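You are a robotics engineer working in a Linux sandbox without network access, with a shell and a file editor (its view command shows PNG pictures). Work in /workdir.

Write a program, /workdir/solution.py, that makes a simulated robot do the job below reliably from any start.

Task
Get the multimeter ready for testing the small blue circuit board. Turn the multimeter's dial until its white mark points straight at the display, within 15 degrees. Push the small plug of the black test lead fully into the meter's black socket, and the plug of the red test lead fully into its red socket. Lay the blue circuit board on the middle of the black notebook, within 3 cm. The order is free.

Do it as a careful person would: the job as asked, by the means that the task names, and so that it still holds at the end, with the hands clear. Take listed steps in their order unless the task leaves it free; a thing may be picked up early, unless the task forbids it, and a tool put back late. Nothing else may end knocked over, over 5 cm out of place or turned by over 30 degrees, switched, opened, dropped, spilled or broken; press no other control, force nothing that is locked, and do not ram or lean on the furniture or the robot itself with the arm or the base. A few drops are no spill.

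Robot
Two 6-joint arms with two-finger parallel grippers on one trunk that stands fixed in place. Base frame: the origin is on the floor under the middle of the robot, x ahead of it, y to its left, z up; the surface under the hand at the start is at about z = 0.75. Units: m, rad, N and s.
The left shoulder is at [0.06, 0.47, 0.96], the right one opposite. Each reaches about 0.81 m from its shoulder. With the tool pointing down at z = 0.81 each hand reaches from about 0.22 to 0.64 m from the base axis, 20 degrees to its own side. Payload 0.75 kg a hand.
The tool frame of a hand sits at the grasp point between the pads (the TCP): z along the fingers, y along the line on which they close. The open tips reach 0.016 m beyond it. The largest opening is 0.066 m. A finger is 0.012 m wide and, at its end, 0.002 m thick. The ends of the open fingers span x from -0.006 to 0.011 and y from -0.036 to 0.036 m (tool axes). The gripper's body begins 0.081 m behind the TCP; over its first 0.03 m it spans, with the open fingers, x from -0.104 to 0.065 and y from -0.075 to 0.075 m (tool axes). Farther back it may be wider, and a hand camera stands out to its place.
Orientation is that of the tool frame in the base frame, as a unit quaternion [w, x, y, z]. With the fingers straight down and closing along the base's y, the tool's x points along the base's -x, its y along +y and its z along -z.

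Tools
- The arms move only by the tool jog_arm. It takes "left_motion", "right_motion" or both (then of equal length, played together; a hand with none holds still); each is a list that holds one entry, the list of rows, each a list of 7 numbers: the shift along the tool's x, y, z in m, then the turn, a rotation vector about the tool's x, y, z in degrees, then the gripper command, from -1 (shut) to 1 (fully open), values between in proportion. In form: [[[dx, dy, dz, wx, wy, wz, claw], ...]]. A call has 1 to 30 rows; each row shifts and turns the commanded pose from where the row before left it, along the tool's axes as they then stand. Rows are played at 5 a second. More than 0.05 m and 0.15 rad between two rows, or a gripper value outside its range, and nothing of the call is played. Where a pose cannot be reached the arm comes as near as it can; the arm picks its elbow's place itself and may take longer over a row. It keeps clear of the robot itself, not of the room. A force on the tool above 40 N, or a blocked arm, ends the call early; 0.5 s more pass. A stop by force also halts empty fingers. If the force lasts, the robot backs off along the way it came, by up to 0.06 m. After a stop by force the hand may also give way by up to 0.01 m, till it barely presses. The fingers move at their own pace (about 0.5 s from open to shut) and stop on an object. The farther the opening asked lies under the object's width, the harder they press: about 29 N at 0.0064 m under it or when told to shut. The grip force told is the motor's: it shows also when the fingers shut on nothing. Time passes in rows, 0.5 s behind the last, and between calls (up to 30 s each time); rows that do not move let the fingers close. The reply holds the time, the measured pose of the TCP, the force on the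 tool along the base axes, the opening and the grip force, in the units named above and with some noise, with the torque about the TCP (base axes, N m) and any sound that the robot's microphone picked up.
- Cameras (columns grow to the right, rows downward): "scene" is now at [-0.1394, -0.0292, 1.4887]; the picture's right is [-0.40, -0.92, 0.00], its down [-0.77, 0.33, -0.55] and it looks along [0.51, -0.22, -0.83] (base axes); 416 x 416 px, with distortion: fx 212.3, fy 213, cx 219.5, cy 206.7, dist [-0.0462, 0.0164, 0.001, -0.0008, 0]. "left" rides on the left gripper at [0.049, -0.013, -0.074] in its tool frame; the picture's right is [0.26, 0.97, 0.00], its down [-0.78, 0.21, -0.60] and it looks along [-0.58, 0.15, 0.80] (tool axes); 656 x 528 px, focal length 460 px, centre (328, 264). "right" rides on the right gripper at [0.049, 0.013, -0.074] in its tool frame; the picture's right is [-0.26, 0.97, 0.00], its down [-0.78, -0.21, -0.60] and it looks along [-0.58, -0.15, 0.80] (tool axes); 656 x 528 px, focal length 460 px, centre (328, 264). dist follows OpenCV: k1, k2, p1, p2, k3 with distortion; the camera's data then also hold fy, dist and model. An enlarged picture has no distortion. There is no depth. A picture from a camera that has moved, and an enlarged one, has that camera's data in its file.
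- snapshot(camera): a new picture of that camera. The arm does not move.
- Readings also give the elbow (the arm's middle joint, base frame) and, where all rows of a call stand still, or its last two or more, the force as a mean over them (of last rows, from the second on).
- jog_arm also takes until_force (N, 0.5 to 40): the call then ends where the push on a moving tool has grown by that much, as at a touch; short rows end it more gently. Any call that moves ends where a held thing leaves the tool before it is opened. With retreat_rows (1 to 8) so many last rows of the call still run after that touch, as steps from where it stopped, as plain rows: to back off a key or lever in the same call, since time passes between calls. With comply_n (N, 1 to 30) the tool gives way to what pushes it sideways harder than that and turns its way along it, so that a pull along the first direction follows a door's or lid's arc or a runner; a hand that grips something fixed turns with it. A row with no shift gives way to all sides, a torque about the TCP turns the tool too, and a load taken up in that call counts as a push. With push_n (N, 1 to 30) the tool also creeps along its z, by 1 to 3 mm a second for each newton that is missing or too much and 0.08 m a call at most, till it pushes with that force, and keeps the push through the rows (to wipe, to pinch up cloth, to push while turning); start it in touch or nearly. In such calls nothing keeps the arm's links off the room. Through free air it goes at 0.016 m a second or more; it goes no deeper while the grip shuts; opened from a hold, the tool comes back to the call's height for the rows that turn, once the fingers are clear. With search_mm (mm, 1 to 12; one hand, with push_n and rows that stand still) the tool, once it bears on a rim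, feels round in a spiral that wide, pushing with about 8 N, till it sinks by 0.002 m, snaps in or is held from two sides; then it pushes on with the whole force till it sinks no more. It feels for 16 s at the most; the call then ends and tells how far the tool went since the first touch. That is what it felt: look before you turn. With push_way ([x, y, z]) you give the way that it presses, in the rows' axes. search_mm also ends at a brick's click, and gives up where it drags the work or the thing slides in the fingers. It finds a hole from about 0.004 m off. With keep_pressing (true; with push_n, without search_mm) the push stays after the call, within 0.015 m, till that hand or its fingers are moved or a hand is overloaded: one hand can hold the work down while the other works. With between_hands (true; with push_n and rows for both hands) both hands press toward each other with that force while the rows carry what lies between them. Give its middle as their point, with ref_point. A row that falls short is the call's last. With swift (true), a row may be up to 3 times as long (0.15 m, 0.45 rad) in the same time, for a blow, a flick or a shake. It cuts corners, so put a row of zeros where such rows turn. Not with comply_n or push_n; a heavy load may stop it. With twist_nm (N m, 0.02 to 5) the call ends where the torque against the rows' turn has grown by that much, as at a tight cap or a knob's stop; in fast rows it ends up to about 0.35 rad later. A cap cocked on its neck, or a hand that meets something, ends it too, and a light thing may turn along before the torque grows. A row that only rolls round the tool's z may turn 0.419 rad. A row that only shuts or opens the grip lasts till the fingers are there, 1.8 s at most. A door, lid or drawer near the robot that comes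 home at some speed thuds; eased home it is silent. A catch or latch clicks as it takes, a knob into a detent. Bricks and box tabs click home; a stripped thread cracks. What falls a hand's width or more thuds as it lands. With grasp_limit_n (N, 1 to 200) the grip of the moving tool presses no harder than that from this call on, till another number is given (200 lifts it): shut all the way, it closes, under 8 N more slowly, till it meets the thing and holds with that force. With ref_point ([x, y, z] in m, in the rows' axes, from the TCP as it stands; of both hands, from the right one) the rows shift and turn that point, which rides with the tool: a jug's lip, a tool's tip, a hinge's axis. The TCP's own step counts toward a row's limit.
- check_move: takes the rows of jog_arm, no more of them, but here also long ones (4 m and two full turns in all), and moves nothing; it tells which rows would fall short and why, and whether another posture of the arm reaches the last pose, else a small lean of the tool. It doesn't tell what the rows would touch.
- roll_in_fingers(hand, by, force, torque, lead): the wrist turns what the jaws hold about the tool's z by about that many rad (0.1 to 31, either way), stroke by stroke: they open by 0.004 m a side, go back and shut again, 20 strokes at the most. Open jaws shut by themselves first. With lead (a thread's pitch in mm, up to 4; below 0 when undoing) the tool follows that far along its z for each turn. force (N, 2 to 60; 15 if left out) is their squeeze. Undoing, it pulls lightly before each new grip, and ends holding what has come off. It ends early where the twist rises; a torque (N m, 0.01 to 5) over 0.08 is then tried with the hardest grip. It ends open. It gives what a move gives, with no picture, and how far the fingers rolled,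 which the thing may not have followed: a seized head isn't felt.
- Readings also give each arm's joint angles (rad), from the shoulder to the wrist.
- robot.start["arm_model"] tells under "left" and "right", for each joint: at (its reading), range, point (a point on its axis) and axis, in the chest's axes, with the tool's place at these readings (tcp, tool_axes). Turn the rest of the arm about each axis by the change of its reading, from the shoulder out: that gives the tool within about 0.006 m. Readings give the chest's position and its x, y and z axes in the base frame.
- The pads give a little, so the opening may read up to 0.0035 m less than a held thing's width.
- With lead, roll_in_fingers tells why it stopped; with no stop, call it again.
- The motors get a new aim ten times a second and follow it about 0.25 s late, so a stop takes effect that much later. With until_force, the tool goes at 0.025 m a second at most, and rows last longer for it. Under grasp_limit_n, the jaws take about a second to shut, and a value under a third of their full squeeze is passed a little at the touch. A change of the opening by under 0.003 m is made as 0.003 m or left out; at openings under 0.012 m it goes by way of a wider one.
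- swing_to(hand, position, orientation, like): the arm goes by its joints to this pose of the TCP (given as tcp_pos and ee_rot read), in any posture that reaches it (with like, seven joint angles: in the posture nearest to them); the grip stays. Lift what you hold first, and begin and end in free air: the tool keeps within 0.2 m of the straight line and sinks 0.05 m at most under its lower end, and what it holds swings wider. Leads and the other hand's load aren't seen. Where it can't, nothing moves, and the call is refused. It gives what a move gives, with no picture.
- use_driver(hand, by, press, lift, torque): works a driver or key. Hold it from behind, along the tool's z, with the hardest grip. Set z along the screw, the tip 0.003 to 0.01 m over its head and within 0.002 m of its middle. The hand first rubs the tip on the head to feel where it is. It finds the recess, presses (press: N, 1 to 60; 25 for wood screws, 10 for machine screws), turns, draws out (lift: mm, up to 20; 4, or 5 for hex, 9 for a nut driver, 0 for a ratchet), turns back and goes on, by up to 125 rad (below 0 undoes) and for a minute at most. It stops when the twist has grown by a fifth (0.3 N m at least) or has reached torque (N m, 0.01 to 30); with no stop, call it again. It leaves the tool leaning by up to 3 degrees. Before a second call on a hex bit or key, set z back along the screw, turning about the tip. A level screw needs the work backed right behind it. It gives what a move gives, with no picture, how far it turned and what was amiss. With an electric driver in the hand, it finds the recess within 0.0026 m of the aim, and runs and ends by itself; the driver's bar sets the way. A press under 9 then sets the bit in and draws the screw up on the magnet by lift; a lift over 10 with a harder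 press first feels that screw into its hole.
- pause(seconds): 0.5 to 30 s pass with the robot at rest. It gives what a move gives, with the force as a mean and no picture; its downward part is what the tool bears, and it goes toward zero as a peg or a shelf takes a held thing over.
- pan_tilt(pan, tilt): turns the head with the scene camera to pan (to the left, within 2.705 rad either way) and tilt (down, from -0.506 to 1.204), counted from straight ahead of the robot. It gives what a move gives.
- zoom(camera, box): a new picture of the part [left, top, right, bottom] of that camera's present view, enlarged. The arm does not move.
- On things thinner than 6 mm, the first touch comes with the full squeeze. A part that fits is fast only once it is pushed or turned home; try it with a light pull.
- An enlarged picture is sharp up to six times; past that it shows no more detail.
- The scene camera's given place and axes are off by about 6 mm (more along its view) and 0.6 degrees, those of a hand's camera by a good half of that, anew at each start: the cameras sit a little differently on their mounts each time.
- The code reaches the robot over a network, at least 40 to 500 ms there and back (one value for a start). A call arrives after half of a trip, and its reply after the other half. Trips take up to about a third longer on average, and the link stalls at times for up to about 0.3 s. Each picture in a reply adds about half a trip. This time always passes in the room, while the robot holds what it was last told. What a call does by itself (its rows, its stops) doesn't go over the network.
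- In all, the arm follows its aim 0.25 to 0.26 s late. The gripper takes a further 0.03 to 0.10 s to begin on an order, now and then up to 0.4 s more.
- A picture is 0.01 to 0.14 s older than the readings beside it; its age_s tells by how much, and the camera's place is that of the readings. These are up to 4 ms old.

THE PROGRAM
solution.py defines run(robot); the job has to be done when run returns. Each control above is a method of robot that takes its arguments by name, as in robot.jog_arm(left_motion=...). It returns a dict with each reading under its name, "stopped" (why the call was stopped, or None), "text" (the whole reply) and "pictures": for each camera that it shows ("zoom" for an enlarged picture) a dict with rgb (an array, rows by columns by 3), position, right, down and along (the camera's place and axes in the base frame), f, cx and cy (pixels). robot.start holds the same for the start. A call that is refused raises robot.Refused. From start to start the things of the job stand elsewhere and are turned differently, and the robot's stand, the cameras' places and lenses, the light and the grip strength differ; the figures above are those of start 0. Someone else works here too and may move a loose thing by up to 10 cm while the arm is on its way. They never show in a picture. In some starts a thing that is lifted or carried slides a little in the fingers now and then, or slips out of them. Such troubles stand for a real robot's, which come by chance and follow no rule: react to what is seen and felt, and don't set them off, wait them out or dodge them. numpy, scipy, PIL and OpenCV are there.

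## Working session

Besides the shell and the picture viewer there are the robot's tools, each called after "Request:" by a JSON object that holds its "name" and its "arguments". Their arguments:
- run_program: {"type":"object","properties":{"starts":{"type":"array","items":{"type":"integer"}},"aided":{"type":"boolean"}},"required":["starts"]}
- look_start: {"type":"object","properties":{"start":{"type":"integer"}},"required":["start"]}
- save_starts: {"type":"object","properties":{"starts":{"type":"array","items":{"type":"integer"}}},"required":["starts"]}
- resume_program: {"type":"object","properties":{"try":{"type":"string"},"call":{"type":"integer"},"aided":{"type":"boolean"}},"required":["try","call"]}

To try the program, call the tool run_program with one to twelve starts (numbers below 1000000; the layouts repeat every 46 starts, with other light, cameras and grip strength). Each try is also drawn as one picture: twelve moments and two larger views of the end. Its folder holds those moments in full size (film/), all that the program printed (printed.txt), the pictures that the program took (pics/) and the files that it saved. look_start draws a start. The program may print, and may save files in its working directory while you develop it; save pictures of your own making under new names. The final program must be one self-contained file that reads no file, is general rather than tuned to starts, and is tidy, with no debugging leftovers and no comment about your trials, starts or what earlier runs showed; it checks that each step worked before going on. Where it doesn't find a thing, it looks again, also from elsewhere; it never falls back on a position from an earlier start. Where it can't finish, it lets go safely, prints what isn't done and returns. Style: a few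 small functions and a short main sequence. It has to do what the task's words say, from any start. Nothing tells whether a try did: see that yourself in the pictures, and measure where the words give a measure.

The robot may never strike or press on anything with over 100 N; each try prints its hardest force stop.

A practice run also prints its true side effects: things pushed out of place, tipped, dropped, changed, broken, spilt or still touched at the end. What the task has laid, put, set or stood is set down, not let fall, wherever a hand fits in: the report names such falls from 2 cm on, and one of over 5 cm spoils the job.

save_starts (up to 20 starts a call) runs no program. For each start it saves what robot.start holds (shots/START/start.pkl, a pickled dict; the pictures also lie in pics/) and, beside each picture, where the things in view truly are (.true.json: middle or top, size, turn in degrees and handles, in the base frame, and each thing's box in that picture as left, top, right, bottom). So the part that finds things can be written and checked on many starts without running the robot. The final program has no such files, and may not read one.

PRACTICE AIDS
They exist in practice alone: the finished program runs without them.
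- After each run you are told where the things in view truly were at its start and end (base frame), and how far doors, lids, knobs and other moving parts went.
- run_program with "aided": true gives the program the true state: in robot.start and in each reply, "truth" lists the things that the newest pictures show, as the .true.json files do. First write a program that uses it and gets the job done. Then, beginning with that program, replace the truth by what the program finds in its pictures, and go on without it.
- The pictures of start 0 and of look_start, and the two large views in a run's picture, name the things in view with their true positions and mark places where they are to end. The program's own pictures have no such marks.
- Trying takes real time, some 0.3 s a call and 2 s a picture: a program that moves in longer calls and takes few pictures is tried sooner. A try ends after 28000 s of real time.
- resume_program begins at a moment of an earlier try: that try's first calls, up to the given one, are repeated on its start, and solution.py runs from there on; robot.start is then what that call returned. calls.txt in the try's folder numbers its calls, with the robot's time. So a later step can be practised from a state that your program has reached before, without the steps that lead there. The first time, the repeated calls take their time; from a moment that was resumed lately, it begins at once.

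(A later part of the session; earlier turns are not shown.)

```bash
cd /workdir && cat dev/main.py && cat dev/arm.py
```

```text
def attempt(bench, step, *details):
    """The result of a step. After trouble of any kind there is none: the hands let go safely."""
    try:
        if bench.in_doubt:
            bench.find_meter()
        return step(bench, *details)
    except Exception as trouble:
        print(f"Trouble: {trouble}.")
        trace("TROUBLE", trouble, "" if isinstance(trouble, Trouble) else "BUG " + __import__("traceback").format_exc())
        bench.let_go()
        return None


def persist(bench, step, *details):
    """Repeats a step till it sees its work done, and tells whether it did."""
    for bench.tries in range(8):
        if attempt(bench, step, *details):
            return True
    return False


def run(robot):
    """Dial, board and plugs; then looks all four over again, as a later step may have undone an earlier one."""
    bench = Bench(robot)
    persist(bench, turn_dial)
    persist(bench, lay_board, True)
    colours = sorted(SOCKETS, key=lambda colour: attempt(bench, precedence, colour) or 1)
    steps = {f"the {colour} plug": (plug_in, colour) for colour in colours}
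    steps |= {"the blue board": (lay_board,), "the dial": (turn_dial,)}
    for _ in range(2):
        grips = [arm.gripped_at for arm in bench.arms]
        left = [name for name, step in steps.items() if not persist(bench, *step)]
        if all(arm.gripped_at is grip for arm, grip in zip(bench.arms, grips)):
            break
    for arm in bench.arms:
        with suppress(Trouble):
            bench.park(arm)
    print("Not done: " + ", ".join(left) + "." if left else "All done.")
    print('\n'.join(l[:60] for l in LOG if l.startswith(('PLAN r','PLAN bl','PUSH','STOP','LYING','BLIND','SWING')))[:600])  # dbg


JOINTS = [0, 1, 3, 4, 5, 6]  # the readings that belong to the six joints
OPENING = 66 * MM
REACH = 0.59  # from the shoulder to the wrist
TIP = np.array([2.8, 0.0, 16.0]) * MM  # the middle of the shut fingertips, in the tool's frame
WRIST = np.array([0.0, 0.0, -0.2])
WIGGLE = np.array([0, 0, 0, 0, 0, 0.025])
# For each joint: how far its command leads it at rest, how much farther when it moves, and N m per rad.
SAG = np.array([0, -11, 2, 0, -4, -5]) * 0.001
FRICTION = np.array([2, 19.5, 4.5, 0, 0, 0]) * 0.001
STIFFNESS = np.array([43, 265, 227, 10, 37, 10.4])
HAND = np.vstack([grid((-0.104, 0.065, 9), (-0.075, 0.075, 8), (-0.081, -0.16, 3)),  # the gripper's body
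                  grid((0.03, 0.07, 3), (-0.03, 0.03, 3), (-0.058, 0, 1))])  # its camera


def gap(points, blocks):
    """How near points come to any of the blocks (pose, half sizes); below zero inside one."""
    beyond = np.array([abs(apply(inverse(block), points)) - half for block, half in blocks])
    return np.min(norm(np.maximum(beyond, 0)) + np.minimum(beyond.max(-1), 0))


class Arm:
    """One arm. `aim` holds its commanded joint angles, `q` the measured ones; with `offsets`
    added these give `pose`, where the tool truly is."""

    def __init__(self, robot, name):
        self.robot, self.name = robot, name
        model = robot.start["arm_model"][name]
        chest = frame(robot.start["chest position"], np.transpose(robot.start["chest axes"]))
        self.zero = np.array(model["at"])[JOINTS]
        self.limits = np.array(model["range"])[JOINTS]
        self.points = apply(chest, np.array(model["point"])[JOINTS])
        axes = np.array(model["axis"])[JOINTS] @ chest[:3, :3].T
        self.axes = axes / norm(axes)[:, None]
        self.tool = chest @ frame(model["tcp"], Rotation.from_matrix(np.transpose(model["tool_axes"])).as_matrix())
        self.shoulder, self.sense = self.points[1], np.sign(self.axes[0, 2])
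        self.offsets, self.mount, self.calibrated = np.zeros(6), np.zeros(3), False
        self.sag = SAG.copy()
        self.claw, self.gripped_at, self.snapped = 1.0, None, False
        self.read(robot.start)
        self.aim = self.q
        self.lens = View(robot.start["pictures"][name])
        self.lens.pose = inverse(self.forward(self.q)[0]) @ self.lens.pose

    def read(self, reply):
        """Takes this arm's readings from a reply."""
        w, x, y, z = reply[self.name + "_ee_rot"]
        self.q = np.array(reply[self.name + "_joint angles"])[JOINTS]
        self.refine(frame(reply[self.name + "_tcp_pos"], Rotation.from_quat([x, y, z, w]).as_matrix()))
        self.width = reply[self.name + "_width"]
        self.reply = self.hear(reply)
        self.force = np.array(reply[self.name + "_ft_force"])  # dbg

    def hear(self, reply):
        """Notes whether a plug was last heard to snap in or to pop out, and passes the reply on."""
        for sound in re.findall(r"\b(snap|pop)\b", reply.get("text", "")):
            self.snapped = sound == "snap"
        trace("HEARD", [l for l in reply.get("text", "").split("\n") if "heard" in l]) if "heard" in reply.get("text", "") else 0
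        return reply

    def refine(self, told):
        """Brings the measured joint angles into line with a reading of the tool's pose."""
        pose, jacobian = self.forward(self.q)
        weights = np.array([4, 4, 4, 0.7, 0.7, 0.7]) * 3
        system = np.vstack([jacobian * weights[:, None], np.eye(6)])
        self.q = self.q + np.linalg.lstsq(system, np.r_[step_to(pose, told) * weights, np.zeros(6)], rcond=None)[0]

    def forward(self, q):
        """The tool's pose at these joint angles, and the Jacobian in the tool's axes."""
        pose, axes, points = np.eye(4), [], []
        for axis, point, angle in zip(self.axes, self.points, q - self.zero):
            axes.append(pose[:3, :3] @ axis)
            points.append(apply(pose, point))
            rotation = cv2.Rodrigues(axis * angle)[0]
            pose = pose @ frame(point - rotation @ point, rotation)
        pose = pose @ self.tool
        shifts = np.cross(axes, pose[:3, 3] - points)
        return pose, np.hstack([shifts @ pose[:3, :3], np.array(axes) @ pose[:3, :3]]).T

    def pose_at(self, q):
        return self.forward(q + self.offsets)[0]

    @property
    def pose(self):
        return self.pose_at(self.q)

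    @property
    def fingers(self):
        return [apply(self.pose, part) for part in finger_parts(self.width)]

    def bearing(self, point):
        out = point - self.shoulder
        return np.degrees(np.arctan2(out[1], out[0]))

    def slack(self, pose):
        """How much farther out the wrist could be."""
        return REACH - norm(apply(pose, WRIST) - self.shoulder)

    def strain(self, pose):
        """A cost for working with a stretched arm."""
        return max(1 - self.slack(pose) / 0.08, 0) ** 2

    def joints_for(self, goal, near=None, margin=0.02):
        """Elbow-up joint readings for a pose, or None where it is out of reach."""
        if self.slack(goal) < -6 * MM:
            return None
        bearing = self.bearing(apply(goal, WRIST))
        q = np.radians([bearing * self.sense, 30, 70, 0, 75, wrap(bearing + 180 - heading(goal)) * self.sense])
        q = q if near is None else near + self.offsets
        for _ in range(30):
            pose, jacobian = self.forward(q)
            miss = step_to(pose, goal)
            if norm(miss) < 1e-5:
                q = q - self.offsets
                inside = (q > self.limits[:, 0] + margin) & (q < self.limits[:, 1] - margin)
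                return q if inside.all() and q[4] > 0.12 + 4 * margin else None
            q = q + np.clip(np.linalg.solve(jacobian, miss), -0.3, 0.3)
        return None

    def reaches(self, pose, blocks, room=0.012):
        clear = self.slack(pose) > 0 and self.clearance(pose, blocks) > room
        return clear and self.joints_for(pose, margin=0.05) is not None

    def clearance(self, pose, blocks):
        """How near the hand's body and the forearm come to a block."""
        spread = grid((-0.04, 0.04, 2), (-0.04, 0.04, 2), (-0.04, 0, 1))
        forearm = np.linspace(apply(pose, WRIST), self.shoulder + 0.15 * UP, 12)[:, None] + spread
        return gap(np.vstack([apply(pose, HAND), *forearm]), blocks)

    def play(self, aims):
        """Sends joint angles as rows of steps, and tells whether all were played."""
        rows = []
        for aim in aims:
            step = step_to(self.forward(self.aim)[0], self.forward(aim)[0])
            for part in np.linspace(self.aim, aim, int(max(norm(step[:3]) / 0.04, norm(step[3:]) / 0.135)) + 2)[1:]:
                step = step_to(self.forward(self.aim)[0], self.forward(part)[0])
                rows.append([*step[:3].tolist(), *np.degrees(step[3:]).tolist(), float(self.claw)])
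                self.aim = part
        for first in range(0, len(rows), 30):
            self.read(self.robot.jog_arm(**{self.name + "_motion": [rows[first:first + 30]]}))
            note("jog", arm=self.name, aim=self.aim, q=self.q, force=self.force, torque=self.reply[self.name + "_ft_torque"], sag=self.sag.copy(), J=self.forward(self.q), line=len(LOG))
            if self.reply["stopped"]:
                trace("STOP", self.name, self.force, round(self.slack(self.pose), 3), self.reply["stopped"])
                self.aim = self.q
                return False
        return True

    def move(self, aims):
        """A stop is trouble, except near the end with a stretched arm, whose friction reads as a force."""
        if not self.play(aims):
            short = norm(self.pose[:3, 3] - self.pose_at(aims[-1])[:3, 3])
            if "force" not in self.reply["stopped"] or self.slack(self.pose) > 0.07 or short > 0.03:
                raise Trouble(f"the {self.name} arm was stopped: {self.reply['stopped']}")

    def solve(self, goal, near=None):
        """Joint readings for a pose that has to be within reach."""
        q = self.joints_for(goal, near)
        if q is None:
            raise Trouble(f"a place is out of the {self.name} arm's reach")
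        return q

    def between(self, start, end):
        """Joint angles from one set to another, with the tool on a straight line where it can be."""
        places = np.linspace(self.pose_at(start)[:3, 3], self.pose_at(end)[:3, 3], 11)
        path = np.linspace(start, end, 11)
        straight = [self.joints_for(frame(place, self.pose_at(q)[:3, :3]), q) for q, place in zip(path, places)]
        return list(path if any(q is None for q in straight) else straight)[1:]

    def lifted(self, q, height):
        """Joint angles with the tool raised to a height: straight up, or else by the shoulder alone."""
        pose = self.pose_at(q)
        rise = max(height - pose[2, 3], 0)
        straight = self.joints_for(raised(pose, rise), q)
        return q - np.eye(6)[1] * rise / norm((pose[:3, 3] - self.shoulder)[:2]) if straight is None else straight

    def follow(self, path, pace=1.0):
        """Runs along a path through free air and comes to rest."""
        path = np.vstack([self.aim, path + self.sag])
        poses = [self.forward(q)[0] for q in path]
        steps = np.array([step_to(a, b) for a, b in zip(poses, poses[1:])])
        lengths = np.max([norm(steps[:, :3]) / 0.035, norm(steps[:, 3:]) / 0.13,
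                          abs(np.diff(path, axis=0)[:, :3]).max(1) / 0.07], 0)
        stations = np.r_[0, np.cumsum(lengths)] / pace
        rows = np.linspace(0, stations[-1], int(stations[-1]) + 2)[1:]
        self.move([*np.column_stack([np.interp(rows, stations, angles) for angles in path.T]), *[path[-1]] * 3])
        if np.any(abs(self.aim - self.q - SAG) > FRICTION + 0.03):
            with suppress(self.robot.Refused):
                self.swing(path[-1] - self.sag + SAG)
        self.sag[3:] = (self.aim - self.q)[3:]

    def swing(self, aim):
        """Commands joint angles outright, for where the sum of the steps has strayed from `aim`."""
        pose = self.forward(aim)[0]
        lead = self.aim - self.q  # dbg
        orientation = np.roll(Rotation.from_matrix(pose[:3, :3]).as_quat(), 1)
        self.read(self.robot.swing_to(hand=self.name, position=pose[:3, 3].tolist(), orientation=orientation.tolist(),
                                      like=np.insert(aim, 2, 0).tolist()))
        self.aim, self.sag = self.q if self.reply["stopped"] else aim, SAG.copy()
        trace("SWING", self.name, np.round(lead * 1e3), np.round((self.aim - self.q) * 1e3), self.reply["stopped"])

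    def travel(self, goal, blocks, pace=1.0):
        """Goes to a pose by the lowest way that keeps the hand and what it holds off the blocks."""
        end, below = self.solve(goal), np.vstack([finger_edges(self.width), TIP + [0, 0, 0.01]])
        for height in DESK + np.array([0.06, 0.09, 0.13, 0.2]):
            up, above = self.lifted(self.q, height), self.lifted(end, height)
            across = self.between(up, above)
            poses = [self.pose_at(q) for q in across[:-1]]
            if min(min(self.clearance(pose, blocks), gap(apply(pose, below), blocks)) for pose in poses) > 12 * MM:
                break
        trace("  travel", self.name, round(height, 2), show(goal))
        self.follow(self.between(self.q, up) + across + self.between(above, end), pace)

    def rise(self, height):
        """Goes slowly up, by at least this much."""
        self.follow(self.between(self.q, self.lifted(self.q, self.pose[2, 3] + height + 8 * MM)), 0.4)

    def turn_joints(self, change):
        """A short exact move, in which each sticky joint's command leads it by its friction. The last
        rows roll the tool to and fro, as the motors take no notice of a very small step."""
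        before, jacobian = self.q, self.forward(self.q)[1]
        lead = self.aim - self.q
        edge = self.sag + FRICTION * np.sign(change)
        start = self.q + np.where((abs(lead - edge) > FRICTION / 3) & (change != 0), edge, lead)
        aims = np.linspace(start, start + change, int(norm(jacobian[:3] @ change) / 0.008) + 2)
        self.move([*aims, aims[-1] + WIGGLE, aims[-1]])
        moved = (self.q - before) * np.sign(change) > 0.002
        self.sag += 0.5 * moved * np.clip(self.aim - self.q - edge, -0.005, 0.005)
        self.sag[3:] = (self.aim - self.q)[3:]

    def glide(self, goal):
        self.turn_joints(self.solve(goal, self.q) - self.q)
        trace("   glide", np.round((apply(self.pose, TIP) - apply(goal, TIP)) * 1e3, 1), np.round((self.aim - self.q) * 1e3, 1))

    def nudge(self, point, target):
        """Brings a point of the tool to a target near by, with the shoulder and the smooth wrist joints."""
        now = apply(self.pose, point)
        joints = np.eye(6)[[1, 3, 4] if abs(target[2] - now[2]) > 0.7 * MM else [3, 4]]
        rates = np.array([apply(self.pose_at(self.q + 0.001 * joint), point) - now for joint in joints]) / 0.001
        self.turn_joints(np.linalg.lstsq(rates.T, target - now, rcond=None)[0] @ joints)
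        trace("   nudge", np.round((target - now) * 1e3, 1), np.round((apply(self.pose, point) - target) * 1e3, 1), np.round((self.aim - self.q) * 1e3, 1))

    def settle(self, goal, tolerance=MM, point=TIP):
        """Goes to a pose near by, and corrects till a point of the tool is where it should be."""
        if norm(step_to(self.pose, goal) / [0.008, 0.008, 0.008, 0.04, 0.04, 0.04]) > 1:
            self.glide(goal)
        if norm(apply(self.pose, point) - apply(goal, point)) > 0.014:
            raise Trouble(f"something is in the {self.name} hand's way")
        for _ in range(4):
            if norm((apply(self.pose, point) - apply(goal, point)) * [1, 1, 0.5]) < tolerance:
                break
            self.nudge(point, apply(goal, point))

    def press(self, point, force, aims):
        """Plays joint angles with so much added that a point of the tool pushes with a force."""
        pose, jacobian = self.forward(self.q)
        force = force @ pose[:3, :3]
        return self.play(aims + np.r_[force, np.cross(point, force)] @ jacobian / STIFFNESS)

    def grip(self, width):
        self.claw = np.clip(2 * width / OPENING - 1, -1, 1)
        self.gripped_at, self.snapped = self.pose, False
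        self.play([self.aim] * 3)

    def expect(self, thinnest, thickest, thing):
        """Makes sure that the shut fingers hold something of a thing's width."""
        if not thinnest < self.width < thickest:
            self.play([self.aim] * 5)
        if not thinnest < self.width < thickest:
            raise Trouble(f"{thing} is not in the fingers")

    def release(self, width):
        """Opens to a width, draws the fingers up and clear, and opens them fully."""
        self.grip(width)
        with suppress(Trouble):
            self.glide(backed(self.pose, 0.014))
        self.rise(0.016)
        self.grip(OPENING)

    def look(self, point=None, zoom=1.0):
        """A picture from the hand's camera, whole or enlarged round a point."""
        if point is None:
            picture = self.hear(spy(self.robot.snapshot(camera=self.name)))["pictures"][self.name]
        else:
            half = self.lens.size / zoom / 2
            middle = self.lens.project(apply(inverse(self.pose), point) - self.mount)
            middle = np.clip(middle, half, self.lens.size - half)
            corners = np.int32([*(middle - half), *(middle + half)]).tolist()
            picture = self.hear(spy(self.robot.zoom(camera=self.name, box=corners)))["pictures"]["zoom"]
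        view = View(picture)
        self.refine(view.pose @ inverse(self.lens.pose))
        view.pose = self.pose @ frame(self.mount) @ self.lens.pose
        return view

    def viewpoints(self, target, blocks, distance, slant=28):
        """Reachable poses that show a target between the open fingertips, the steepest first."""
        ray = turn("y", -slant)[:3, 2] - [0, 9 * self.lens.pose[1, 3], 0]
        fingers, found = np.vstack(finger_parts(OPENING)), []
        for lean, spin in product((-20, -5, 10, 25), (0, 55, -55, 110, -110)):
            axes = frame(target) @ downward(self.bearing(target), lean) @ turn("z", spin)
            for stretch in (1, 1.3, 1.6):
                pose = axes @ frame(-self.lens.pose[:3, 3] - ray * distance * stretch)
                if gap(apply(pose, fingers), blocks) > 0.03 and self.reaches(pose, blocks, 0.03):
                    found.append((axes[2, :3] @ ray + 0.001 * abs(spin) + (self.strain(pose) + stretch - 1) / 5, pose))
                    break
        return [pose for flatness, pose in sorted(found, key=lambda entry: entry[0]) if flatness < -0.4]

    def fit_mount(self, views):
        """Finds the camera's shift on its mount from the open fingertips in several pictures."""
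        bright = np.log(np.max([view.rgb.mean(-1) for view in views], 0) + 25)
        tips = [np.vstack([part[:4], (part[:4] + part[4:]) / 2]) for part in finger_parts(OPENING)]
        roots = [np.vstack([0.55 * part[:4] + 0.45 * part[4:], part[4:]]) for part in finger_parts(OPENING)]
        fits = [fit_outline(self.lens, -bright, frame(start), tips, [0.01] * 3 + [0.001] * 3,
                            np.array([6, 4, 2, 1, 1]) * MM, roots)
                for start in np.array([[0, 0, 0], [0, -4, 0], [0, 4, 0], [-4, 0, 0], [4, 0, 0]]) * MM]
        self.mount = -max(fits, key=lambda fit: fit[1])[0][:3, 3]
        trace("mount", self.name, np.round(self.mount * 1e3, 1), np.round([f[1] for f in fits], 2))

    def fit_offsets(self, sights, meter):
        """Fits the joints' offsets so that all sights (q, meter from the camera's mount) show one
        level meter near the given one. Gives that meter."""
        def misses(x):
            pose = meter @ level([*x[6:8], 0], np.degrees(x[8]))
            steps = [step_to(pose, self.forward(q + x[:6])[0] @ frame(self.mount) @ seen) for q, seen in sights]
            prior = x / [0.03, 0.01, 0.015, 0.05, 0.05, 0.05, 0.008, 0.008, 1]
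            return np.r_[np.ravel(np.divide(steps, [0.7 * MM] * 3 + [0.006] * 3)), prior]

        fit = least_squares(misses, np.r_[self.offsets, np.zeros(3)], loss="soft_l1", f_scale=2, x_scale=0.01)
        trace("offsets", np.round(fit.x * 1e3, 1), np.round(abs(fit.fun[:-9]).reshape(-1, 6).max(1), 1))
        self.offsets = fit.x[:6]
        return meter @ level([*fit.x[6:8], 0], np.degrees(fit.x[8])), abs(fit.fun).max()
```

```bash
cd /workdir && cat dev/bench.py && grep -n "SWEEP\|swept\|STOPOVER" -r runs/07[3-6]_*/log.txt | head -40
```

```text
def overhead(robot):
    """The desk from the head's camera, stitched into one view from straight above."""
    robot.pan_tilt(pan=0.0, tilt=0.98)
    whole = View(robot.snapshot(camera="scene")["pictures"]["scene"])
    plane, half = frame([0.5, 0, DESK]), (0.4, 0.6)
    mosaic = whole.plan(plane, half, MM)[0]
    for x, y, angle in [(0.58, -0.05, 0.27), (0.33, 0.14, 0.21), (0.33, -0.14, 0.21)]:
        middle = whole.project([x, y, DESK])
        corners = np.int32([*(middle - angle * whole.f), *(middle + angle * whole.f)]).tolist()
        image, seen = View(robot.zoom(camera="scene", box=corners)["pictures"]["zoom"]).plan(plane, half, MM)
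        mosaic[seen] = image[seen]
    x, y, z = apply(inverse(plane), whole.pose[:3, 3]) / MM
    return View(dict(rgb=mosaic, position=whole.pose[:3, 3], right=[1, 0, 0], down=[0, -1, 0], along=[0, 0, -1],
                     f=z, cx=half[0] / MM + x, cy=half[1] / MM - y))


def tall_things(view):
    """Blocks round the dark things on the desk that are too wide to be the notebook."""
    plane, pitch = frame([0.57, 0, DESK]), 5 * MM
    image, _ = view.plan(plane, (0.32, 0.58), pitch)
    disc = cv2.getStructuringElement(cv2.MORPH_ELLIPSE, (37, 37))
    dark = cv2.morphologyEx(np.uint8(shade_of(image, "black") > 0.5), cv2.MORPH_OPEN, disc)
    blocks = []
    for left, top, width, height, _ in cv2.connectedComponentsWithStats(dark)[2][1:]:
        middle = apply(plane, plan_point(image, (left + width / 2, top + height / 2), pitch))
        blocks.append((frame(middle), np.array([width * pitch / 2, height * pitch / 2, 0.4])))
    return blocks


class Bench:
    """The two arms and what is known of the desk: `seated` holds the places of the plugs that are in, in the
    meter's frame, `haunts` where each plug has been, and `tries` how often the present step has been tried."""

    def __init__(self, robot):
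        self.robot = robot
        self.arms = [Arm(robot, "left"), Arm(robot, "right")]
        self.pattern = Face()
        self.desk, self.meter, self.tall, self.seated, self.tries = None, None, [], {}, 0
        self.in_doubt, self.dial_set = True, False
        self.haunts = {colour: [] for colour in SOCKETS}

    @property
    def blocks(self):
        """What to keep clear of: desk, plate, meter, its dial, the plugs in it, and tall things."""
        blocks = [(frame([0, 0, DESK - 1]), np.array([2, 2, 1.01])),
                  (frame([PLATE_EDGE - 0.5, 0, DESK]), np.array([0.5, 0.7, PLATE_TOP - DESK]))]
        if self.meter is not None:
            blocks += [(self.meter @ frame([0, 4 * MM, -0.05]), np.array([0.034, 0.063, 0.05])),
                       (self.meter, np.array([0.004, 0.016, 0.012]))]
            blocks += [(self.meter @ place @ frame([7 * MM, 0, 0]), np.array([12, 5, 15]) * MM)
                       for place in self.seated.values()]
        return blocks + self.tall

    def other(self, arm):
        return self.arms[arm is self.arms[0]]

    def ground(self, point):
        """The point of the desk, or of the multimeter's face, under a point."""
        on_meter = gap(np.r_[point[:2], DESK], self.blocks[2:3]) < 0
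        return np.r_[point[:2], FACE_Z if on_meter else DESK]

    def park(self, arm):
        """Takes an arm up and aside, out of the other's way and of the head's view."""
        side = np.sign(arm.shoulder[1])
        home = frame([0.25, 0.32 * side, 1.0]) @ downward(-45 * side)
        if norm(arm.pose[:3, 3] - home[:3, 3]) > 0.03:
            arm.travel(home, self.blocks)

    def let_go(self):
        """Sets down what a hand holds where it was taken, and lifts the hands clear."""
        for arm in self.arms:
            with suppress(Trouble):
                laden = arm.claw == -1 and arm.width > 3 * MM and not arm.snapped
                if laden and norm(arm.pose[:3, 3] - arm.gripped_at[:3, 3]) > 8 * MM:
                    arm.travel(raised(arm.gripped_at, 0.015), self.blocks, 0.7)
                    arm.glide(arm.gripped_at)
            with suppress(Trouble):
                if arm.claw < 1:
                    arm.release(arm.width + 0.01)
            for _ in range(8 * (arm.slack(arm.pose) < 0.03)):
                with suppress(Trouble):
                    self.park(arm)
        self.in_doubt = True

    def survey(self):
        """Takes both arms out of the way and looks at the desk from above."""
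        for arm in self.arms:
            self.park(arm)
        self.desk = overhead(self.robot)
        self.tall = tall_things(self.desk)
        keep("survey", self.desk)
        return self.desk

    def views(self):
        """Pictures of the desk with what hides it: from the head, then from the hands along the near edge."""
        yield self.survey(), ()
        for y in (0.04, 0.13, 0.22, 0.31, -0.04, -0.13, -0.22, -0.31):
            with suppress(Trouble):
                arm = self.face(np.array([0.23, y, DESK]), 0.24, 18)
                yield arm.look(), arm.fingers

    def find_meter(self):
        """Looks for the multimeter anew, from one place after another."""
        for view, _ in self.views():
            score, meter = spot_meter(view, frame([0.4, 0, FACE_Z]), 0.22, range(0, 360, 5))
            trace("meter", round(score, 2), show(meter), [(np.round(b[:2, 3] - h[:2], 2), np.round(b[:2, 3] + h[:2], 2)) for b, h in self.tall])
            if score > 0.32:
                self.meter, self.in_doubt = meter, False
                return
        raise Trouble("the multimeter was not found")

    def sight(self, view):
        """The meter's pose in a hand's view, or None."""
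        pose, agree = self.pattern.track(view, self.meter)
        if agree < 15:
            likeness = spot_meter(view, self.meter, 0.04, range(-12, 13, 4), (-0.014, 0, 0.014))[1]
            pose, agree = max((pose, agree), self.pattern.track(view, likeness), key=lambda found: found[1])
        trace("sight", agree, show(pose))
        keep("sight", view, T=pose, n=agree)
        return pose if agree >= 11 else None

    def take(self, arm):
        """Clears the desk for one arm; at its first use, measures its errors on the multimeter."""
        self.park(self.other(arm))
        if arm.calibrated or self.in_doubt:
            return
        arm.grip(OPENING)
        arm.offsets, arm.mount = np.zeros(6), np.zeros(3)
        poses = arm.viewpoints(self.meter[:3, 3], self.blocks, 0.18)
        joints, unlike = np.array([arm.joints_for(pose) for pose in poses]), np.full(len(poses), np.inf)
        anchor, sights, views = level([*self.meter[:2, 3], FACE_Z], heading(self.meter)), [], []
        while len(sights) < 4:
            if len(views) >= min(len(poses), len(sights) + 3):
                raise Trouble("the multimeter is not where it was seen")
            arm.travel(poses[np.argmax(unlike)], self.blocks)
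            unlike = np.minimum(unlike, norm((joints - joints[np.argmax(unlike)]) * [1, 1, 1, 1, 1, 0.5]))
            views.append(arm.look())
            seen = self.sight(views[-1])
            if seen is not None:
                sights.append((arm.q, inverse(arm.pose) @ seen))
                self.meter = arm.fit_offsets(sights, anchor)[0]
        arm.fit_mount(views)
        self.meter, worst = arm.fit_offsets(sights, anchor)
        if worst > 10:
            raise Trouble("the sights of the multimeter do not agree")
        arm.calibrated = True

    def face(self, point, distance, slant=28, arms=None, choice=0):
        """Brings the nearer hand's camera over a point, on each try from elsewhere, and gives that arm."""
        for arm in arms or sorted(self.arms, key=lambda arm: norm(arm.shoulder - point)):
            if arm.viewpoints(point, self.blocks, distance, slant):
                self.take(arm)
                for pose in (arm.viewpoints(point, self.blocks, distance, slant)[:5] * 9)[self.tries + choice:]:
                    arm.travel(pose, self.blocks)
                    return arm
        raise Trouble("a place is out of both cameras' reach")

    def see_meter(self, arm, point=None, zoom=1.0):
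        """Measures the multimeter anew from where the hand is, and gives the picture."""
        view = arm.look(point, zoom)
        seen = self.sight(view)
        if seen is None:
            raise Trouble("the multimeter is not where it was seen")
        self.meter = seen
        return view

    def glimpse_meter(self, arm):
        """Corrects the multimeter's pose by what shows of it past the fingers, if enough does."""
        view = arm.look()
        pose, agree = self.pattern.track(view, self.meter, STEADY)
        trace("glimpse", agree, self.in_sight(arm, arm.pose), np.round(step_to(self.meter, pose) * [1e3, 1e3, 1e3, 57, 57, 57], 1))
        keep("sight", view, T=pose, n=agree, guess=self.meter)
        if agree >= 5:
            self.meter = pose

    def in_sight(self, arm, pose):
        """How many patches of the multimeter the hand's camera would see past shut fingers."""
        pixels = arm.lens.project(apply(inverse(pose) @ self.meter, self.pattern.points))
        aside, down = (pixels - arm.lens.project(TIP)).T
        return np.sum((down < 0.35 * abs(aside) - 25) & (pixels > 12).all(1) & (pixels[:, 0] < arm.lens.size[0] - 12))

    def free_places(self, room):
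        """Points of the desk before the robot with so much bare desk round them."""
        plane = frame([0.35, 0, DESK])
        image, seen = self.desk.plan(plane, (0.15, 0.3), 2 * MM)
        colour = np.log(image + 20) - np.median(np.log(image + 20), (0, 1))
        bare = seen & (colour.mean(-1) > -0.5) & (np.ptp(colour, axis=-1) < 0.25)
        rooms = cv2.distanceTransform(np.uint8(bare), cv2.DIST_L2, 3) * 2 * MM
        places = [apply(plane, plan_point(image, (column, row), 2 * MM))
                  for column, row in product(range(35, 126, 10), range(20, 281, 10)) if rooms[row, column] > room]
        return [place for place in places if gap(place, self.blocks[1:]) > 0.04]
runs/073_start102/log.txt:182:STOPOVER
runs/073_start111/log.txt:170:STOPOVER
runs/073_start113/log.txt:165:STOPOVER
runs/074_start114/log.txt:177:STOPOVER
runs/074_start115/log.txt:137:STOPOVER
runs/074_start115/log.txt:145:SWEEP -1 0.0
runs/074_start115/log.txt:154:keep 36 swept
runs/074_start115/log.txt:156:keep 37 swept
runs/074_start115/log.txt:157:keep 38 swept
runs/074_start122/log.txt:252:STOPOVER
runs/074_start123/log.txt:169:STOPOVER
runs/074_start124/log.txt:172:STOPOVER
runs/075_start122/log.txt:171:STOPOVER
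runs/075_start143/log.txt:189:STOPOVER
runs/075_start148/log.txt:182:STOPOVER
runs/076_start151/log.txt:220:STOPOVER
runs/076_start151/log.txt:229:SWEEP -1 2.2
runs/076_start151/log.txt:236:keep 53 swept
runs/076_start151/log.txt:238:keep 54 swept
runs/076_start151/log.txt:239:keep 55 swept
runs/076_start155/log.txt:190:STOPOVER
runs/076_start157/log.txt:184:STOPOVER
```

```bash
cd /workdir && cat vw3.py && n=$(grep -n "SWEEP" runs/076_start151/log.txt | head -1 | cut -d: -f1) && sed -n "$((n-40)),$((n+30))p" runs/076_start151/log.txt | cut -c1-220
```

```text
# usage: vw3.py cols width gamma run:n,n run:n,n
exec(''.join(open(f'dev/{n}.py').read() for n in ('geo','dbg','meter','shape','plug','off')))
ims=[]
for spec in sys.argv[4:]:
  run,ns=spec.split(':');D=views('runs/'+run.replace('_','_start'))
  for d in D:
    if d['tag'] in ns.split(',') or str(d.get('n_')) in ns.split(','):
        v=unpack(d);im=np.uint8(255*(d['rgb']/255.)**float(sys.argv[3]))
        if d['tag']=='survey': im=np.ascontiguousarray(np.rot90(im[290:910,70:570],1))
        if 'P' in d and 'tool' in d: im=draw(v,d['P'],PLUG,[apply(d['tool'],p) for p in finger_parts(d['width'])],im)
        im=cv2.resize(im,(656,528));cv2.putText(im,f"{run} {d.get('n_')} {d['tag']}",(5,25),0,0.9,(0,255,255),2);ims.append(im)
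sheet(ims,int(sys.argv[1]),int(sys.argv[2]))
SEATED black 1.75 [-0.  -0.1  0.4  0.4  0.4 -2.1]
keep 41 seated
  travel right 0.81 [ 250. -320. 1000.] yaw -135.0 z [ 0.  0. -1.]
  travel left 0.81 [334.7 102.7 813.7] yaw 127.3 z [-0.207  0.272 -0.94 ]
see plug red 1.68 [328.7 115.1 751.6] yaw 15.1 z [-0.02  -0.034  0.999] 2
keep 42 plug
PLAN red 0.74 left flip 180 tilt 32 swing 15
  travel left 0.81 [350.2 120.7 801.6] yaw 15.1 z [-0.489 -0.132 -0.862]
see plug red 2.14 [333.5 116.  750.7] yaw 15.7 z [-0.002 -0.012  1.   ] 1
keep 43 plug
   glide [ 3.2 -2.   1.5] [  2.4  10.5  12.6   1.1  -2.4 -10.8]
   nudge [-3.2  2.  -1.5] [ 0.4 -0.8 -0.4] [  2.4   9.9  12.6  -1.2   1.4 -10.4]
see plug red 2.39 [333.3 115.9 750.2] yaw 15.6 z [ 0.003 -0.012  1.   ] 1
keep 44 plug
   glide [ 1.7 -0.6  2.8] [ 3.5  8.5 17.   0.4 -6.9 -5.8]
   nudge [-1.7  0.6 -2.8] [-0.1  0.2  0. ] [ 3.8  9.9 14.4 -0.2 -4.7 -6.6]
plug shut None [339.  117.6 771.5] yaw 15.5 z [-0.516 -0.142 -0.844] [0.6 1.7 5.1] [0.04, -0.19, 0.01] 0.0072 33.2 []
see held 2.03 [-1.4  0.3  0.5  0.5 -0.3 -0.2] 0.0072
keep 45 held
  travel left 0.84 [409.9 -16.9 825.8] yaw 116.4 z [ 0.243 -0.486 -0.839]
see held 2.0 [ 0.  -0.   0.   0.3  0.  -0.4] 0.0072
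keep 46 held
sight 23 [404.1 -12.3 774.3] yaw 10.3 z [0.013 0.003 1.   ]
keep 47 sight
   glide [ 0.4 -0.8  2.1] [  2.5   8.5   0.7   8.5  -2.9 -13.5]
   glide [ 0.7  0.8 -0.4] [  0.3   7.2  13.1  12.   -7.4 -18.4]
see held 1.08 [-5.1 -0.2 -0.7  0.1  0.5  0.6] 0.0054
keep 48 held
glimpse 23 31 [ 0.4  0.4  0.3 -0.  -0.2  0.2]
keep 49 sight
  over [-4.6 -1.5  7.6  0.2  0.1 -0. ]
STOPOVER
  travel left 0.84 [316.3  30.9 791.9] yaw 60.0 z [-0.266 -0.461 -0.847]
   glide [ 1.1 -2.5  0.9] [ 1.5 11.6 12.   3.5 -1.4 -2.4]
   nudge [-1.1  2.5 -0.9] [ 0.1 -0.1 -0.1] [  0.9 -28.6  10.6   2.8   2.3 -10.2]
   glide [-1.1  0.6  0.2] [-0.3 10.4  0.9  0.3 -2.9 -6.1]
plug stood None [315.4  31.4 771.1] yaw 59.9 z [-0.271 -0.46  -0.845] [-5.3  6.9  7.3] [0.15, 0.37, -0.32] 0.0054 32.9 []
keep 50 stood
   glide [ 1.5  0.1 -1.9] [ -0.4 -33.1  14.2   5.6   2.7  -9.9]
keep 51 stood
SWEEP -1 2.2
  travel left 0.84 [436.1 -37.6 820. ] yaw 100.7 z [ 0.054 -0.339 -0.939]
glimpse 25 29 [-0.  -0.6  0.5  0.  -0.   0.1]
keep 52 sight
   glide [ 1.6 -1.7  0.3] [  1.7   3.8  21.2  10.4 -13.  -14.6]
   nudge [-1.6  1.7 -0.3] [ 1.2 -1.7  0.2] [  3.3   4.   20.1   2.4  -2.7 -12.3]
   nudge [-1.2  1.7 -0.2] [ 0.2 -0.5  0.4] [  3.    5.2  20.1   2.4  -1.8 -17.4]
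keep 53 swept
   nudge [-28.4  -0.3  -0.6] [-0.5 -0.3  1. ] [  2.5  -0.4  30.8  12.3 -14.7 -18.6]
keep 54 swept
keep 55 swept
  travel left 0.84 [311.1  28.7 814.6] yaw 175.8 z [-0.044  0.075 -0.996]
see plug red 1.6 [306.6  18.1 751.5] yaw 61.0 z [-0.027  0.002  1.   ] -1
keep 56 plug
PLAN red 0.75 left flip 180 tilt 32 swing 15
  travel left 0.81 [317.6  38.3 801.2] yaw 61.0 z [-0.252 -0.455 -0.854]
see plug red 2.18 [310.4  23.3 750.2] yaw 61.0 z [-0.029 -0.008  1.   ] -1
keep 57 plug
   glide [ 0.9 -0.1  1.9] [  3.2  10.2   6.   12.9  -6.3 -17.2]
see plug red 2.22 [310.5  23.1 749.9] yaw 61.2 z [-0.027 -0.009  1.   ] -1
keep 58 plug
   glide [-0.3 -0.4  0.3] [  2.1   9.6   5.1   9.7  -3.9 -16. ]
plug shut None [312.8  27.2 771.9] yaw 61.0 z [-0.246 -0.453 -0.857] [-5.4  5.4  5.1] [0.09, 0.05, -0.1] 0.0074 32.6 []
see held 1.97 [-1.4  0.1  0.2 -0.4  0.4 -0.2] 0.0074
keep 59 held
  travel left 0.81 [407.1 -21.8 825.3] yaw 116.0 z [ 0.22  -0.476 -0.851]
see held 2.05 [-0.1  0.  -0.1 -0.1 -0.  -0.7] 0.0074
keep 60 held
sight 8 [383.6  -4.9 775.6] yaw -0.9 z [ 0.023 -0.011  1.   ]
keep 61 sight
TROUBLE the multimeter is not where it was seen 
```

```bash
cd /workdir && python3 vw3.py 3 560 0.55 076_151:47,48,52,53,54,55 && sed -n 1,34p dev/xlib.py
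```

```text
import pickle
from PIL import Image
np.set_printoptions(suppress=True,linewidth=200)
N=[0]
LOG=[]
def trace(*w):
    LOG.append(' '.join(str(x) for x in w));open('log.txt','a').write(LOG[-1]+'\n')
def save(img,tag):
    N[0]+=1;Image.fromarray(np.clip(img,0,255).astype(np.uint8)).save(f'd{N[0]:02d}_{tag}.png')
TRUTH=[None]
def spy(r):
    TRUTH[0]=r.get('truth');return r
def keep(tag,v,**k):
    N[0]+=1;trace('keep',N[0],tag)
    jpg=cv2.imencode('.jpg',np.clip(v.rgb,0,255).astype(np.uint8),[cv2.IMWRITE_JPEG_QUALITY,96,cv2.IMWRITE_JPEG_SAMPLING_FACTOR,cv2.IMWRITE_JPEG_SAMPLING_FACTOR_444])[1]
    pickle.dump(dict(tag=tag,n_=N[0],jpg=jpg,pose=v.pose,f=v.f,centre=v.centre,truth=TRUTH[0],**k),open('views.pkl','ab'))
def note(tag,**k):
    pickle.dump(dict(tag=tag,n_=N[0],truth=None if tag=='jog' else TRUTH[0],**k),open('notes.pkl','ab'))
def truth(r,name):
    return [t for t in r['truth'] if t['name']==name]
def tell(a,tag):
    r=a.reply
    trace(tag,r['stopped'],show(a.pose),a.force,r[a.name+'_ft_torque'],r[a.name+'_width'],r[a.name+'_gripper_force'],[l for l in r['text'].split('\n') if not l.startswith(('left','right','chest','head','clock','truth'))])
def checkpoint(tag,bench,**k):
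    arms=[{n:v for n,v in a.__dict__.items() if n not in('robot','reply','lens')}|{'lensd':a.lens.__dict__} for a in bench.arms]
    pickle.dump((arms,{n:v for n,v in bench.__dict__.items() if n not in('robot','arms','pattern')},bench.pattern.__dict__,k),open(f'ck_{tag}.pkl','wb'));trace('checkpoint',tag,[a.reply.get('clock') for a in bench.arms])
def restore(robot,path):
    st,b,f,k=pickle.load(open(path,'rb'));bench=Bench.__new__(Bench);bench.__dict__.update(b);bench.robot=robot;bench.arms=[]
    bench.pattern=Face.__new__(Face);bench.pattern.__dict__=f
    for s in st:
        a=Arm.__new__(Arm);a.lens=View.__new__(View);a.lens.__dict__=s.pop('lensd');a.__dict__.update(s);a.robot=robot;a.read(robot.start);bench.arms.append(a)
    return bench,k
```

View /workdir/pics/m.png

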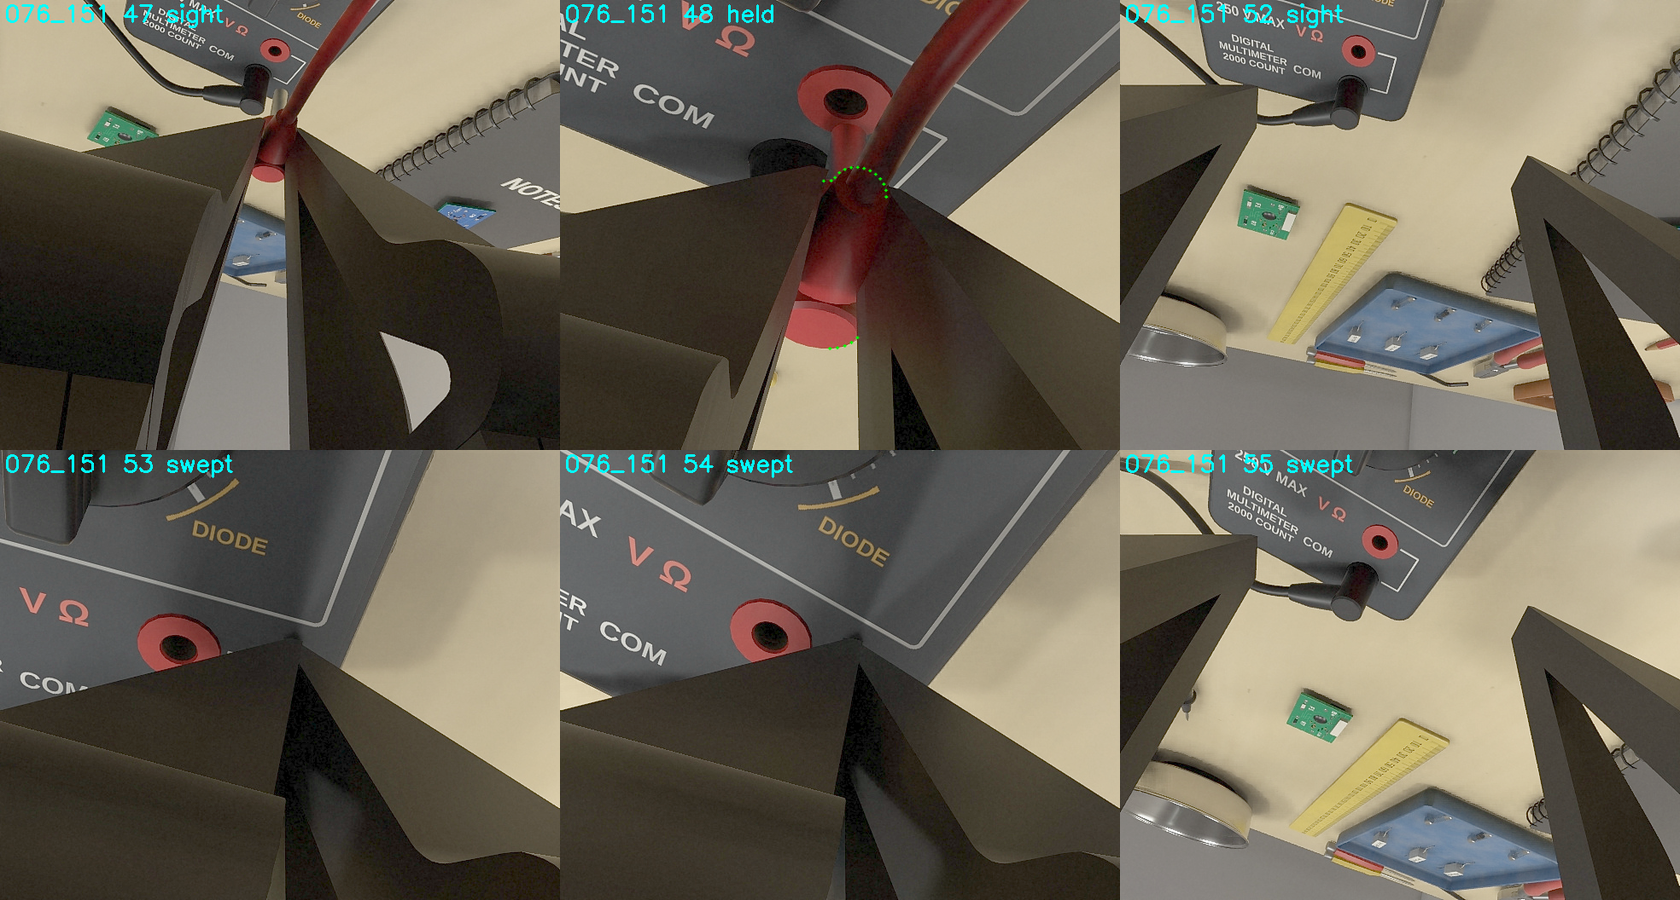

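```bash
cd /workdir && cat dev/held.py dev/plug.py && grep -n "SOCKETS =" -A2 dev/*.py && grep -n "def finger_edges" -A10 dev/shape.py dev/held.py dev/geo.py; grep -n "def downward" -A6 dev/geo.py;  grep -n "def pinch" -A6 dev/*.py
```

```text
def roll_of(plug):
    return np.degrees(np.arctan2(plug[2, 1], plug[2, 2]))


def lies(plug):
    return abs(roll_of(plug)) > 47


def edge_field(view, point):
    """Strength and doubled direction of a picture's edges, faint ones too, and the pixels a mm at a point."""
    scale = MM * view.f / norm(point - view.pose[:3, 3])
    smooth = cv2.GaussianBlur(np.sqrt(view.rgb + 4), (0, 0), max(0.1 * scale, 0.8))
    down, right = np.gradient(smooth * scale, axis=(0, 1))
    field = np.sum((right + 1j * down) ** 2, -1)
    field /= cv2.GaussianBlur(abs(field), (0, 0), 0.3 * scale) + 1.0
    return np.float32(np.dstack([field.real, field.imag])), scale


def plug_edges(view, plug, parts, hiders=()):
    """Points and doubled normals of the plug's outline, and of its cap's rims as far as they face the camera."""
    camera = apply(inverse(plug), view.pose[:3, 3])
    count = int(np.clip(90 * camera[2] / norm(camera), 4, 40))
    layers = [outline(view, plug, *layer) for layer in [(parts, hiders), (CAP[:1], (), count), (CAP, (), count)]]
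    points, normals = (np.vstack(each) for each in zip(*layers))
    return points, np.column_stack([normals[:, 0] ** 2 - normals[:, 1] ** 2, 2 * normals[:, 0] * normals[:, 1]])


def fit_plug(view, guess, parts, hiders, spread):
    """The mean edge strength and the pose, within about `spread` of a guess, at which the plug's
    outlines lie best along edges, whatever is behind it."""
    neck, random = guess @ frame(NECK), np.random.default_rng(0)
    field, scale = edge_field(view, neck[:3, 3])
    mean, cover, plug = np.zeros(6), np.diag(np.square(spread)), guess
    for blur in np.geomspace(0.18, 0.05, 13):
        points, doubled = plug_edges(view, plug, parts, hiders)
        if len(points) < 30:
            return 0.0, guess
        steps = random.multivariate_normal(mean, cover, 2500)
        moved = (points - NECK) @ Rotation.from_rotvec(-steps[:, 3:]).as_matrix() + steps[:, None, :3]
        pixels = np.float32(view.project(apply(neck, moved)))
        found = cv2.remap(cv2.GaussianBlur(field, (0, 0), blur * scale), pixels, None, cv2.INTER_LINEAR)
        scores = np.mean(np.sum(found * doubled, -1), 1)
        best = steps[np.argsort(0.004 * norm(steps / spread) ** 2 - scores)[:30]]
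        mean, cover = best.mean(0), 2.8 * np.cov(best.T)
        plug = nudged(neck, mean) @ frame(-NECK)
    return scores.max(), plug


def stances(place):
    """The poses in which a plug may rest on a level place, in groups: upright, leaning, lying, overturned."""
    def resting(yaw, pitch, roll):
        pose = turn("z", yaw) @ turn("y", pitch) @ turn("x", roll)
        return frame(place - apply(pose, NECK) * [1, 1, 0] - apply(pose, PLUG[0])[:, 2].min() * UP) @ pose

    groups = ([(0, 0)], [(26, 0), (0, -35), (0, 35)],
              product([0], (-90, -65, 65, 90)), product([0], (-150, -120, 120, 150)))
    return [[resting(yaw, *lean) for lean, yaw in product(leans, range(0, 360, 10))] for leans in groups]


def search_plug(view, colour, guesses, reach, hiders):
    """The best score and pose of a plug that differs from one of the guesses by a shift within reach."""
    field, scale = edge_field(view, guesses[0][:3, 3])
    shade = np.float32(shade_of(view.rgb, colour))
    near = cv2.dilate(shade, np.ones((int(2 * scale) | 1,) * 2))
    hidden = covered(view, hiders, np.dstack(np.indices(near.shape)[::-1]), scale / 2)
    field = cv2.GaussianBlur(field * (near * ~hidden)[..., None], (0, 0), 0.4 * scale)
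    shade[hidden] = 0.9

    def sample(image, pose, points, shifts=np.zeros((1, 2))):
        pixels = np.float32(view.project(apply(pose, points)) + shifts[:, None])
        return cv2.remap(image, pixels, None, cv2.INTER_LINEAR)

    shifts, found = grid(*[(-reach, reach, int(reach / (0.3 * MM)))] * 2) * scale / MM, []
    for guess in guesses:
        points, doubled = plug_edges(view, guess, PLUG)
        if len(points) < 30:
            continue
        scores = np.mean(np.sum(sample(field, guess, points[::2], shifts) * doubled[::2], -1), 1)
        scores *= 1 + sample(shade, guess, CORE, shifts).mean(1)
        neck = apply(guess, NECK)
        way = view.on_plane(view.project(neck) + shifts[np.argmax(scores)], frame(neck))
        found.append((scores.max(), frame(way) @ guess))
    found = sorted(found, key=lambda entry: -entry[0])[:4]
    fits = [fit_plug(view, pose, PLUG + [PIN] * int(lies(pose)), hiders, [MM, MM, MM, 0.12, 0.12, 0.08])
            for _, pose in found]
    fits = [(score * (1 + 3 * sample(shade, pose, CORE).mean()) / 4, pose) for score, pose in fits]
    return max(fits, key=lambda fit: fit[0], default=(0.0, guesses[0]))


def cuboid(length, width, height):
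    return grid((-length / 2, length / 2, 2), (-width / 2, width / 2, 2), (0, height, 2)) * MM


# Bodies are lists of convex parts. A plug's frame lies under its body, with x along its sleeve and lead.
CAP = [ring(4.04, 14.95), ring(4.5, 14.38)]
PLUG = [np.vstack([ring(4.04, 0), ring(4.5, 0.57), *CAP]),
        np.vstack([ring(3.89, 2, 0, 10.5), ring(3.53, 11.95, 0, 10.5), ring(2.36, 17.8, 0, 10.5)])]
PIN = np.vstack([ring(1.87, 0), ring(1.87, -10.3)])
NECK = np.array([0, 0, 11 * MM])  # where the sleeve meets the body
CORE = np.vstack([grid((-2, 2, 3), (0, 0, 1), (2, 11, 4)), grid((6, 15, 4), (-1.5, 1.5, 2), (10.5, 10.5, 1))]) * MM
BOARD = [cuboid(42, 32, 2)]
NOTEBOOK = [cuboid(155, 210, 13)]
COVER = DESK + 13 * MM  # the top of the notebook


def shade_of(rgb, colour):
    """1 where a picture has the colour, 0 where it has not."""
    red, green, blue = np.moveaxis(cv2.GaussianBlur(rgb, (0, 0), 0.6) + 12, -1, 0)
    redness = np.clip(((red - green) / (red + green) - 0.13) / 0.2, 0, 1)
    blueness = np.clip(((blue - red) / (blue + red) - 0.02) / 0.12, 0, 1) * np.clip((blue - green) / 15, 0, 1)
    greenness = np.clip(((green - red) / (green + red) - 0.17) / 0.15, 0, 1)
    brightness = red / np.percentile(red, 85)
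    return {"red": redness, "blue": blueness,
            "black": np.clip((0.62 - brightness) / 0.3, 0, 1) * (1 - redness) * (1 - greenness),
            "dark": np.clip((0.85 - brightness) / 0.3, 0, 1) * (1 - redness) * (1 - blueness)}[colour]


def spot_body(view, colour, guess, parts, turns, reach, pitch, hiders=(), apart=1):
    """Score and pose of the best likeness of a body's silhouette within reach of a guess. `apart` weighs
    against its colour going on beyond its outline."""
    plane = frame(guess[:3, 3])
    shadows = [[view.on_plane(view.project(apply(guess @ turned, part)), plane)[:, :2] for part in parts]
               for turned in turns]
    side = int(max(abs(shadow).max() for shadow in sum(shadows, [])) / pitch) + 6
    image, seen = view.plan(plane, (reach + side * pitch,) * 2, pitch, hiders)
    shade = np.where(seen, shade_of(image, colour), 0.4).astype(np.float32)
    found = []
    for turned, shadow in zip(turns, shadows):
        mask = np.zeros((2 * side + 1,) * 2, np.uint8)
        for points in shadow:
            cv2.fillConvexPoly(mask, cv2.convexHull(np.int32((points * [1, -1] / pitch + side) * 16)), 1, shift=4)
        rim = cv2.dilate(mask, cv2.getStructuringElement(cv2.MORPH_ELLIPSE, (11, 11))) - mask
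        scores = cv2.matchTemplate(shade, np.float32(mask / mask.sum() - apart * rim / rim.sum()), cv2.TM_CCORR)
        _, score, _, pixel = cv2.minMaxLoc(scores)
        found.append((score, frame(plan_point(scores, pixel, pitch)) @ guess @ turned))
    return max(found, key=lambda entry: entry[0])


def yawed(step, last=360):
    return [turn("z", yaw) for yaw in range(0, last, step)]


def plug_likenesses(view, colour, hiders=()):
    """What looks like a plug in a wide view of the desk, as scores and poses."""
    plane = frame([0.34, 0, DESK + 8 * MM])
    image, seen = view.plan(plane, (0.2, 0.4), MM, hiders)
    shade = shade_of(image, colour) * seen
    blobs = cv2.GaussianBlur(shade, (0, 0), 3.5) - cv2.GaussianBlur(shade, (0, 0), 14)
    rows, columns = np.nonzero((blobs == cv2.dilate(blobs, np.ones((15, 15)))) & (blobs > 0.25))
    places = apply(plane, plan_point(image, np.column_stack([columns, rows]), MM)) - 8 * MM * UP
    return [spot_body(view, colour, frame(place), PLUG, yawed(20), 12 * MM, 0.7 * MM, hiders) for place in places]
dev/meter.py:8:SOCKETS = {"red": np.array([14, -34, 0.7]) * MM, "black": np.array([14, -48, 0.7]) * MM}
dev/meter.py-9-# What is printed on the meter: word, left, right, foot and top in tenths of a mm from the dial's axis.
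dev/meter.py-10-WORDS = [("Corvitap", -221, -59, 586, 622), ("MX", 151, 221, 587, 621), ("CONT", -40, 41, 232, 254),
dev/shape.py:19:def finger_edges(width):
dev/shape.py-20-    """Points along the fingers' edges, from their tips to the gripper's body."""
dev/shape.py-21-    shares = np.r_[0:0.3:6j, 0.5:2.1:6j][:, None, None]
dev/shape.py-22-    return np.vstack([*np.vstack([part[:4] + shares * (part[4:] - part[:4]) for part in finger_parts(width)])])
dev/shape.py-23-
dev/shape.py-24-
dev/shape.py-25-def hull_of(view, points):
dev/shape.py-26-    """The order of the points round their outline in a view, and their pixels."""
dev/shape.py-27-    pixels = view.project(points)
dev/shape.py-28-    order = cv2.convexHull(np.float32(pixels), returnPoints=False).ravel()
dev/shape.py-29-    return np.r_[order, order[0]], pixels
106:def downward(yaw, tilt=0.0):
107-    """Tool axes with the fingers down, the camera facing along yaw, the tips tilted forward."""
108-    return turn("z", yaw) @ turn("y", 180 - tilt)
109-
110-
111-class View:
112-    """A picture with its camera."""
dev/board.py:62:def pinch(place, yaw, tilt):
dev/board.py-63-    """The tool's pose with the lowest corner of the fingertips at the height of a place."""
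dev/board.py-64-    return frame(place + 5 * MM * np.sin(np.radians(abs(tilt))) * UP) @ downward(yaw, tilt) @ frame(-TIP)
dev/board.py-65-
dev/board.py-66-
dev/board.py-67-def board_grips(bench, arm, board, leads):
dev/board.py-68-    """Costs, poses and openings for taking the board by two edges, and their room from the leads."""
```

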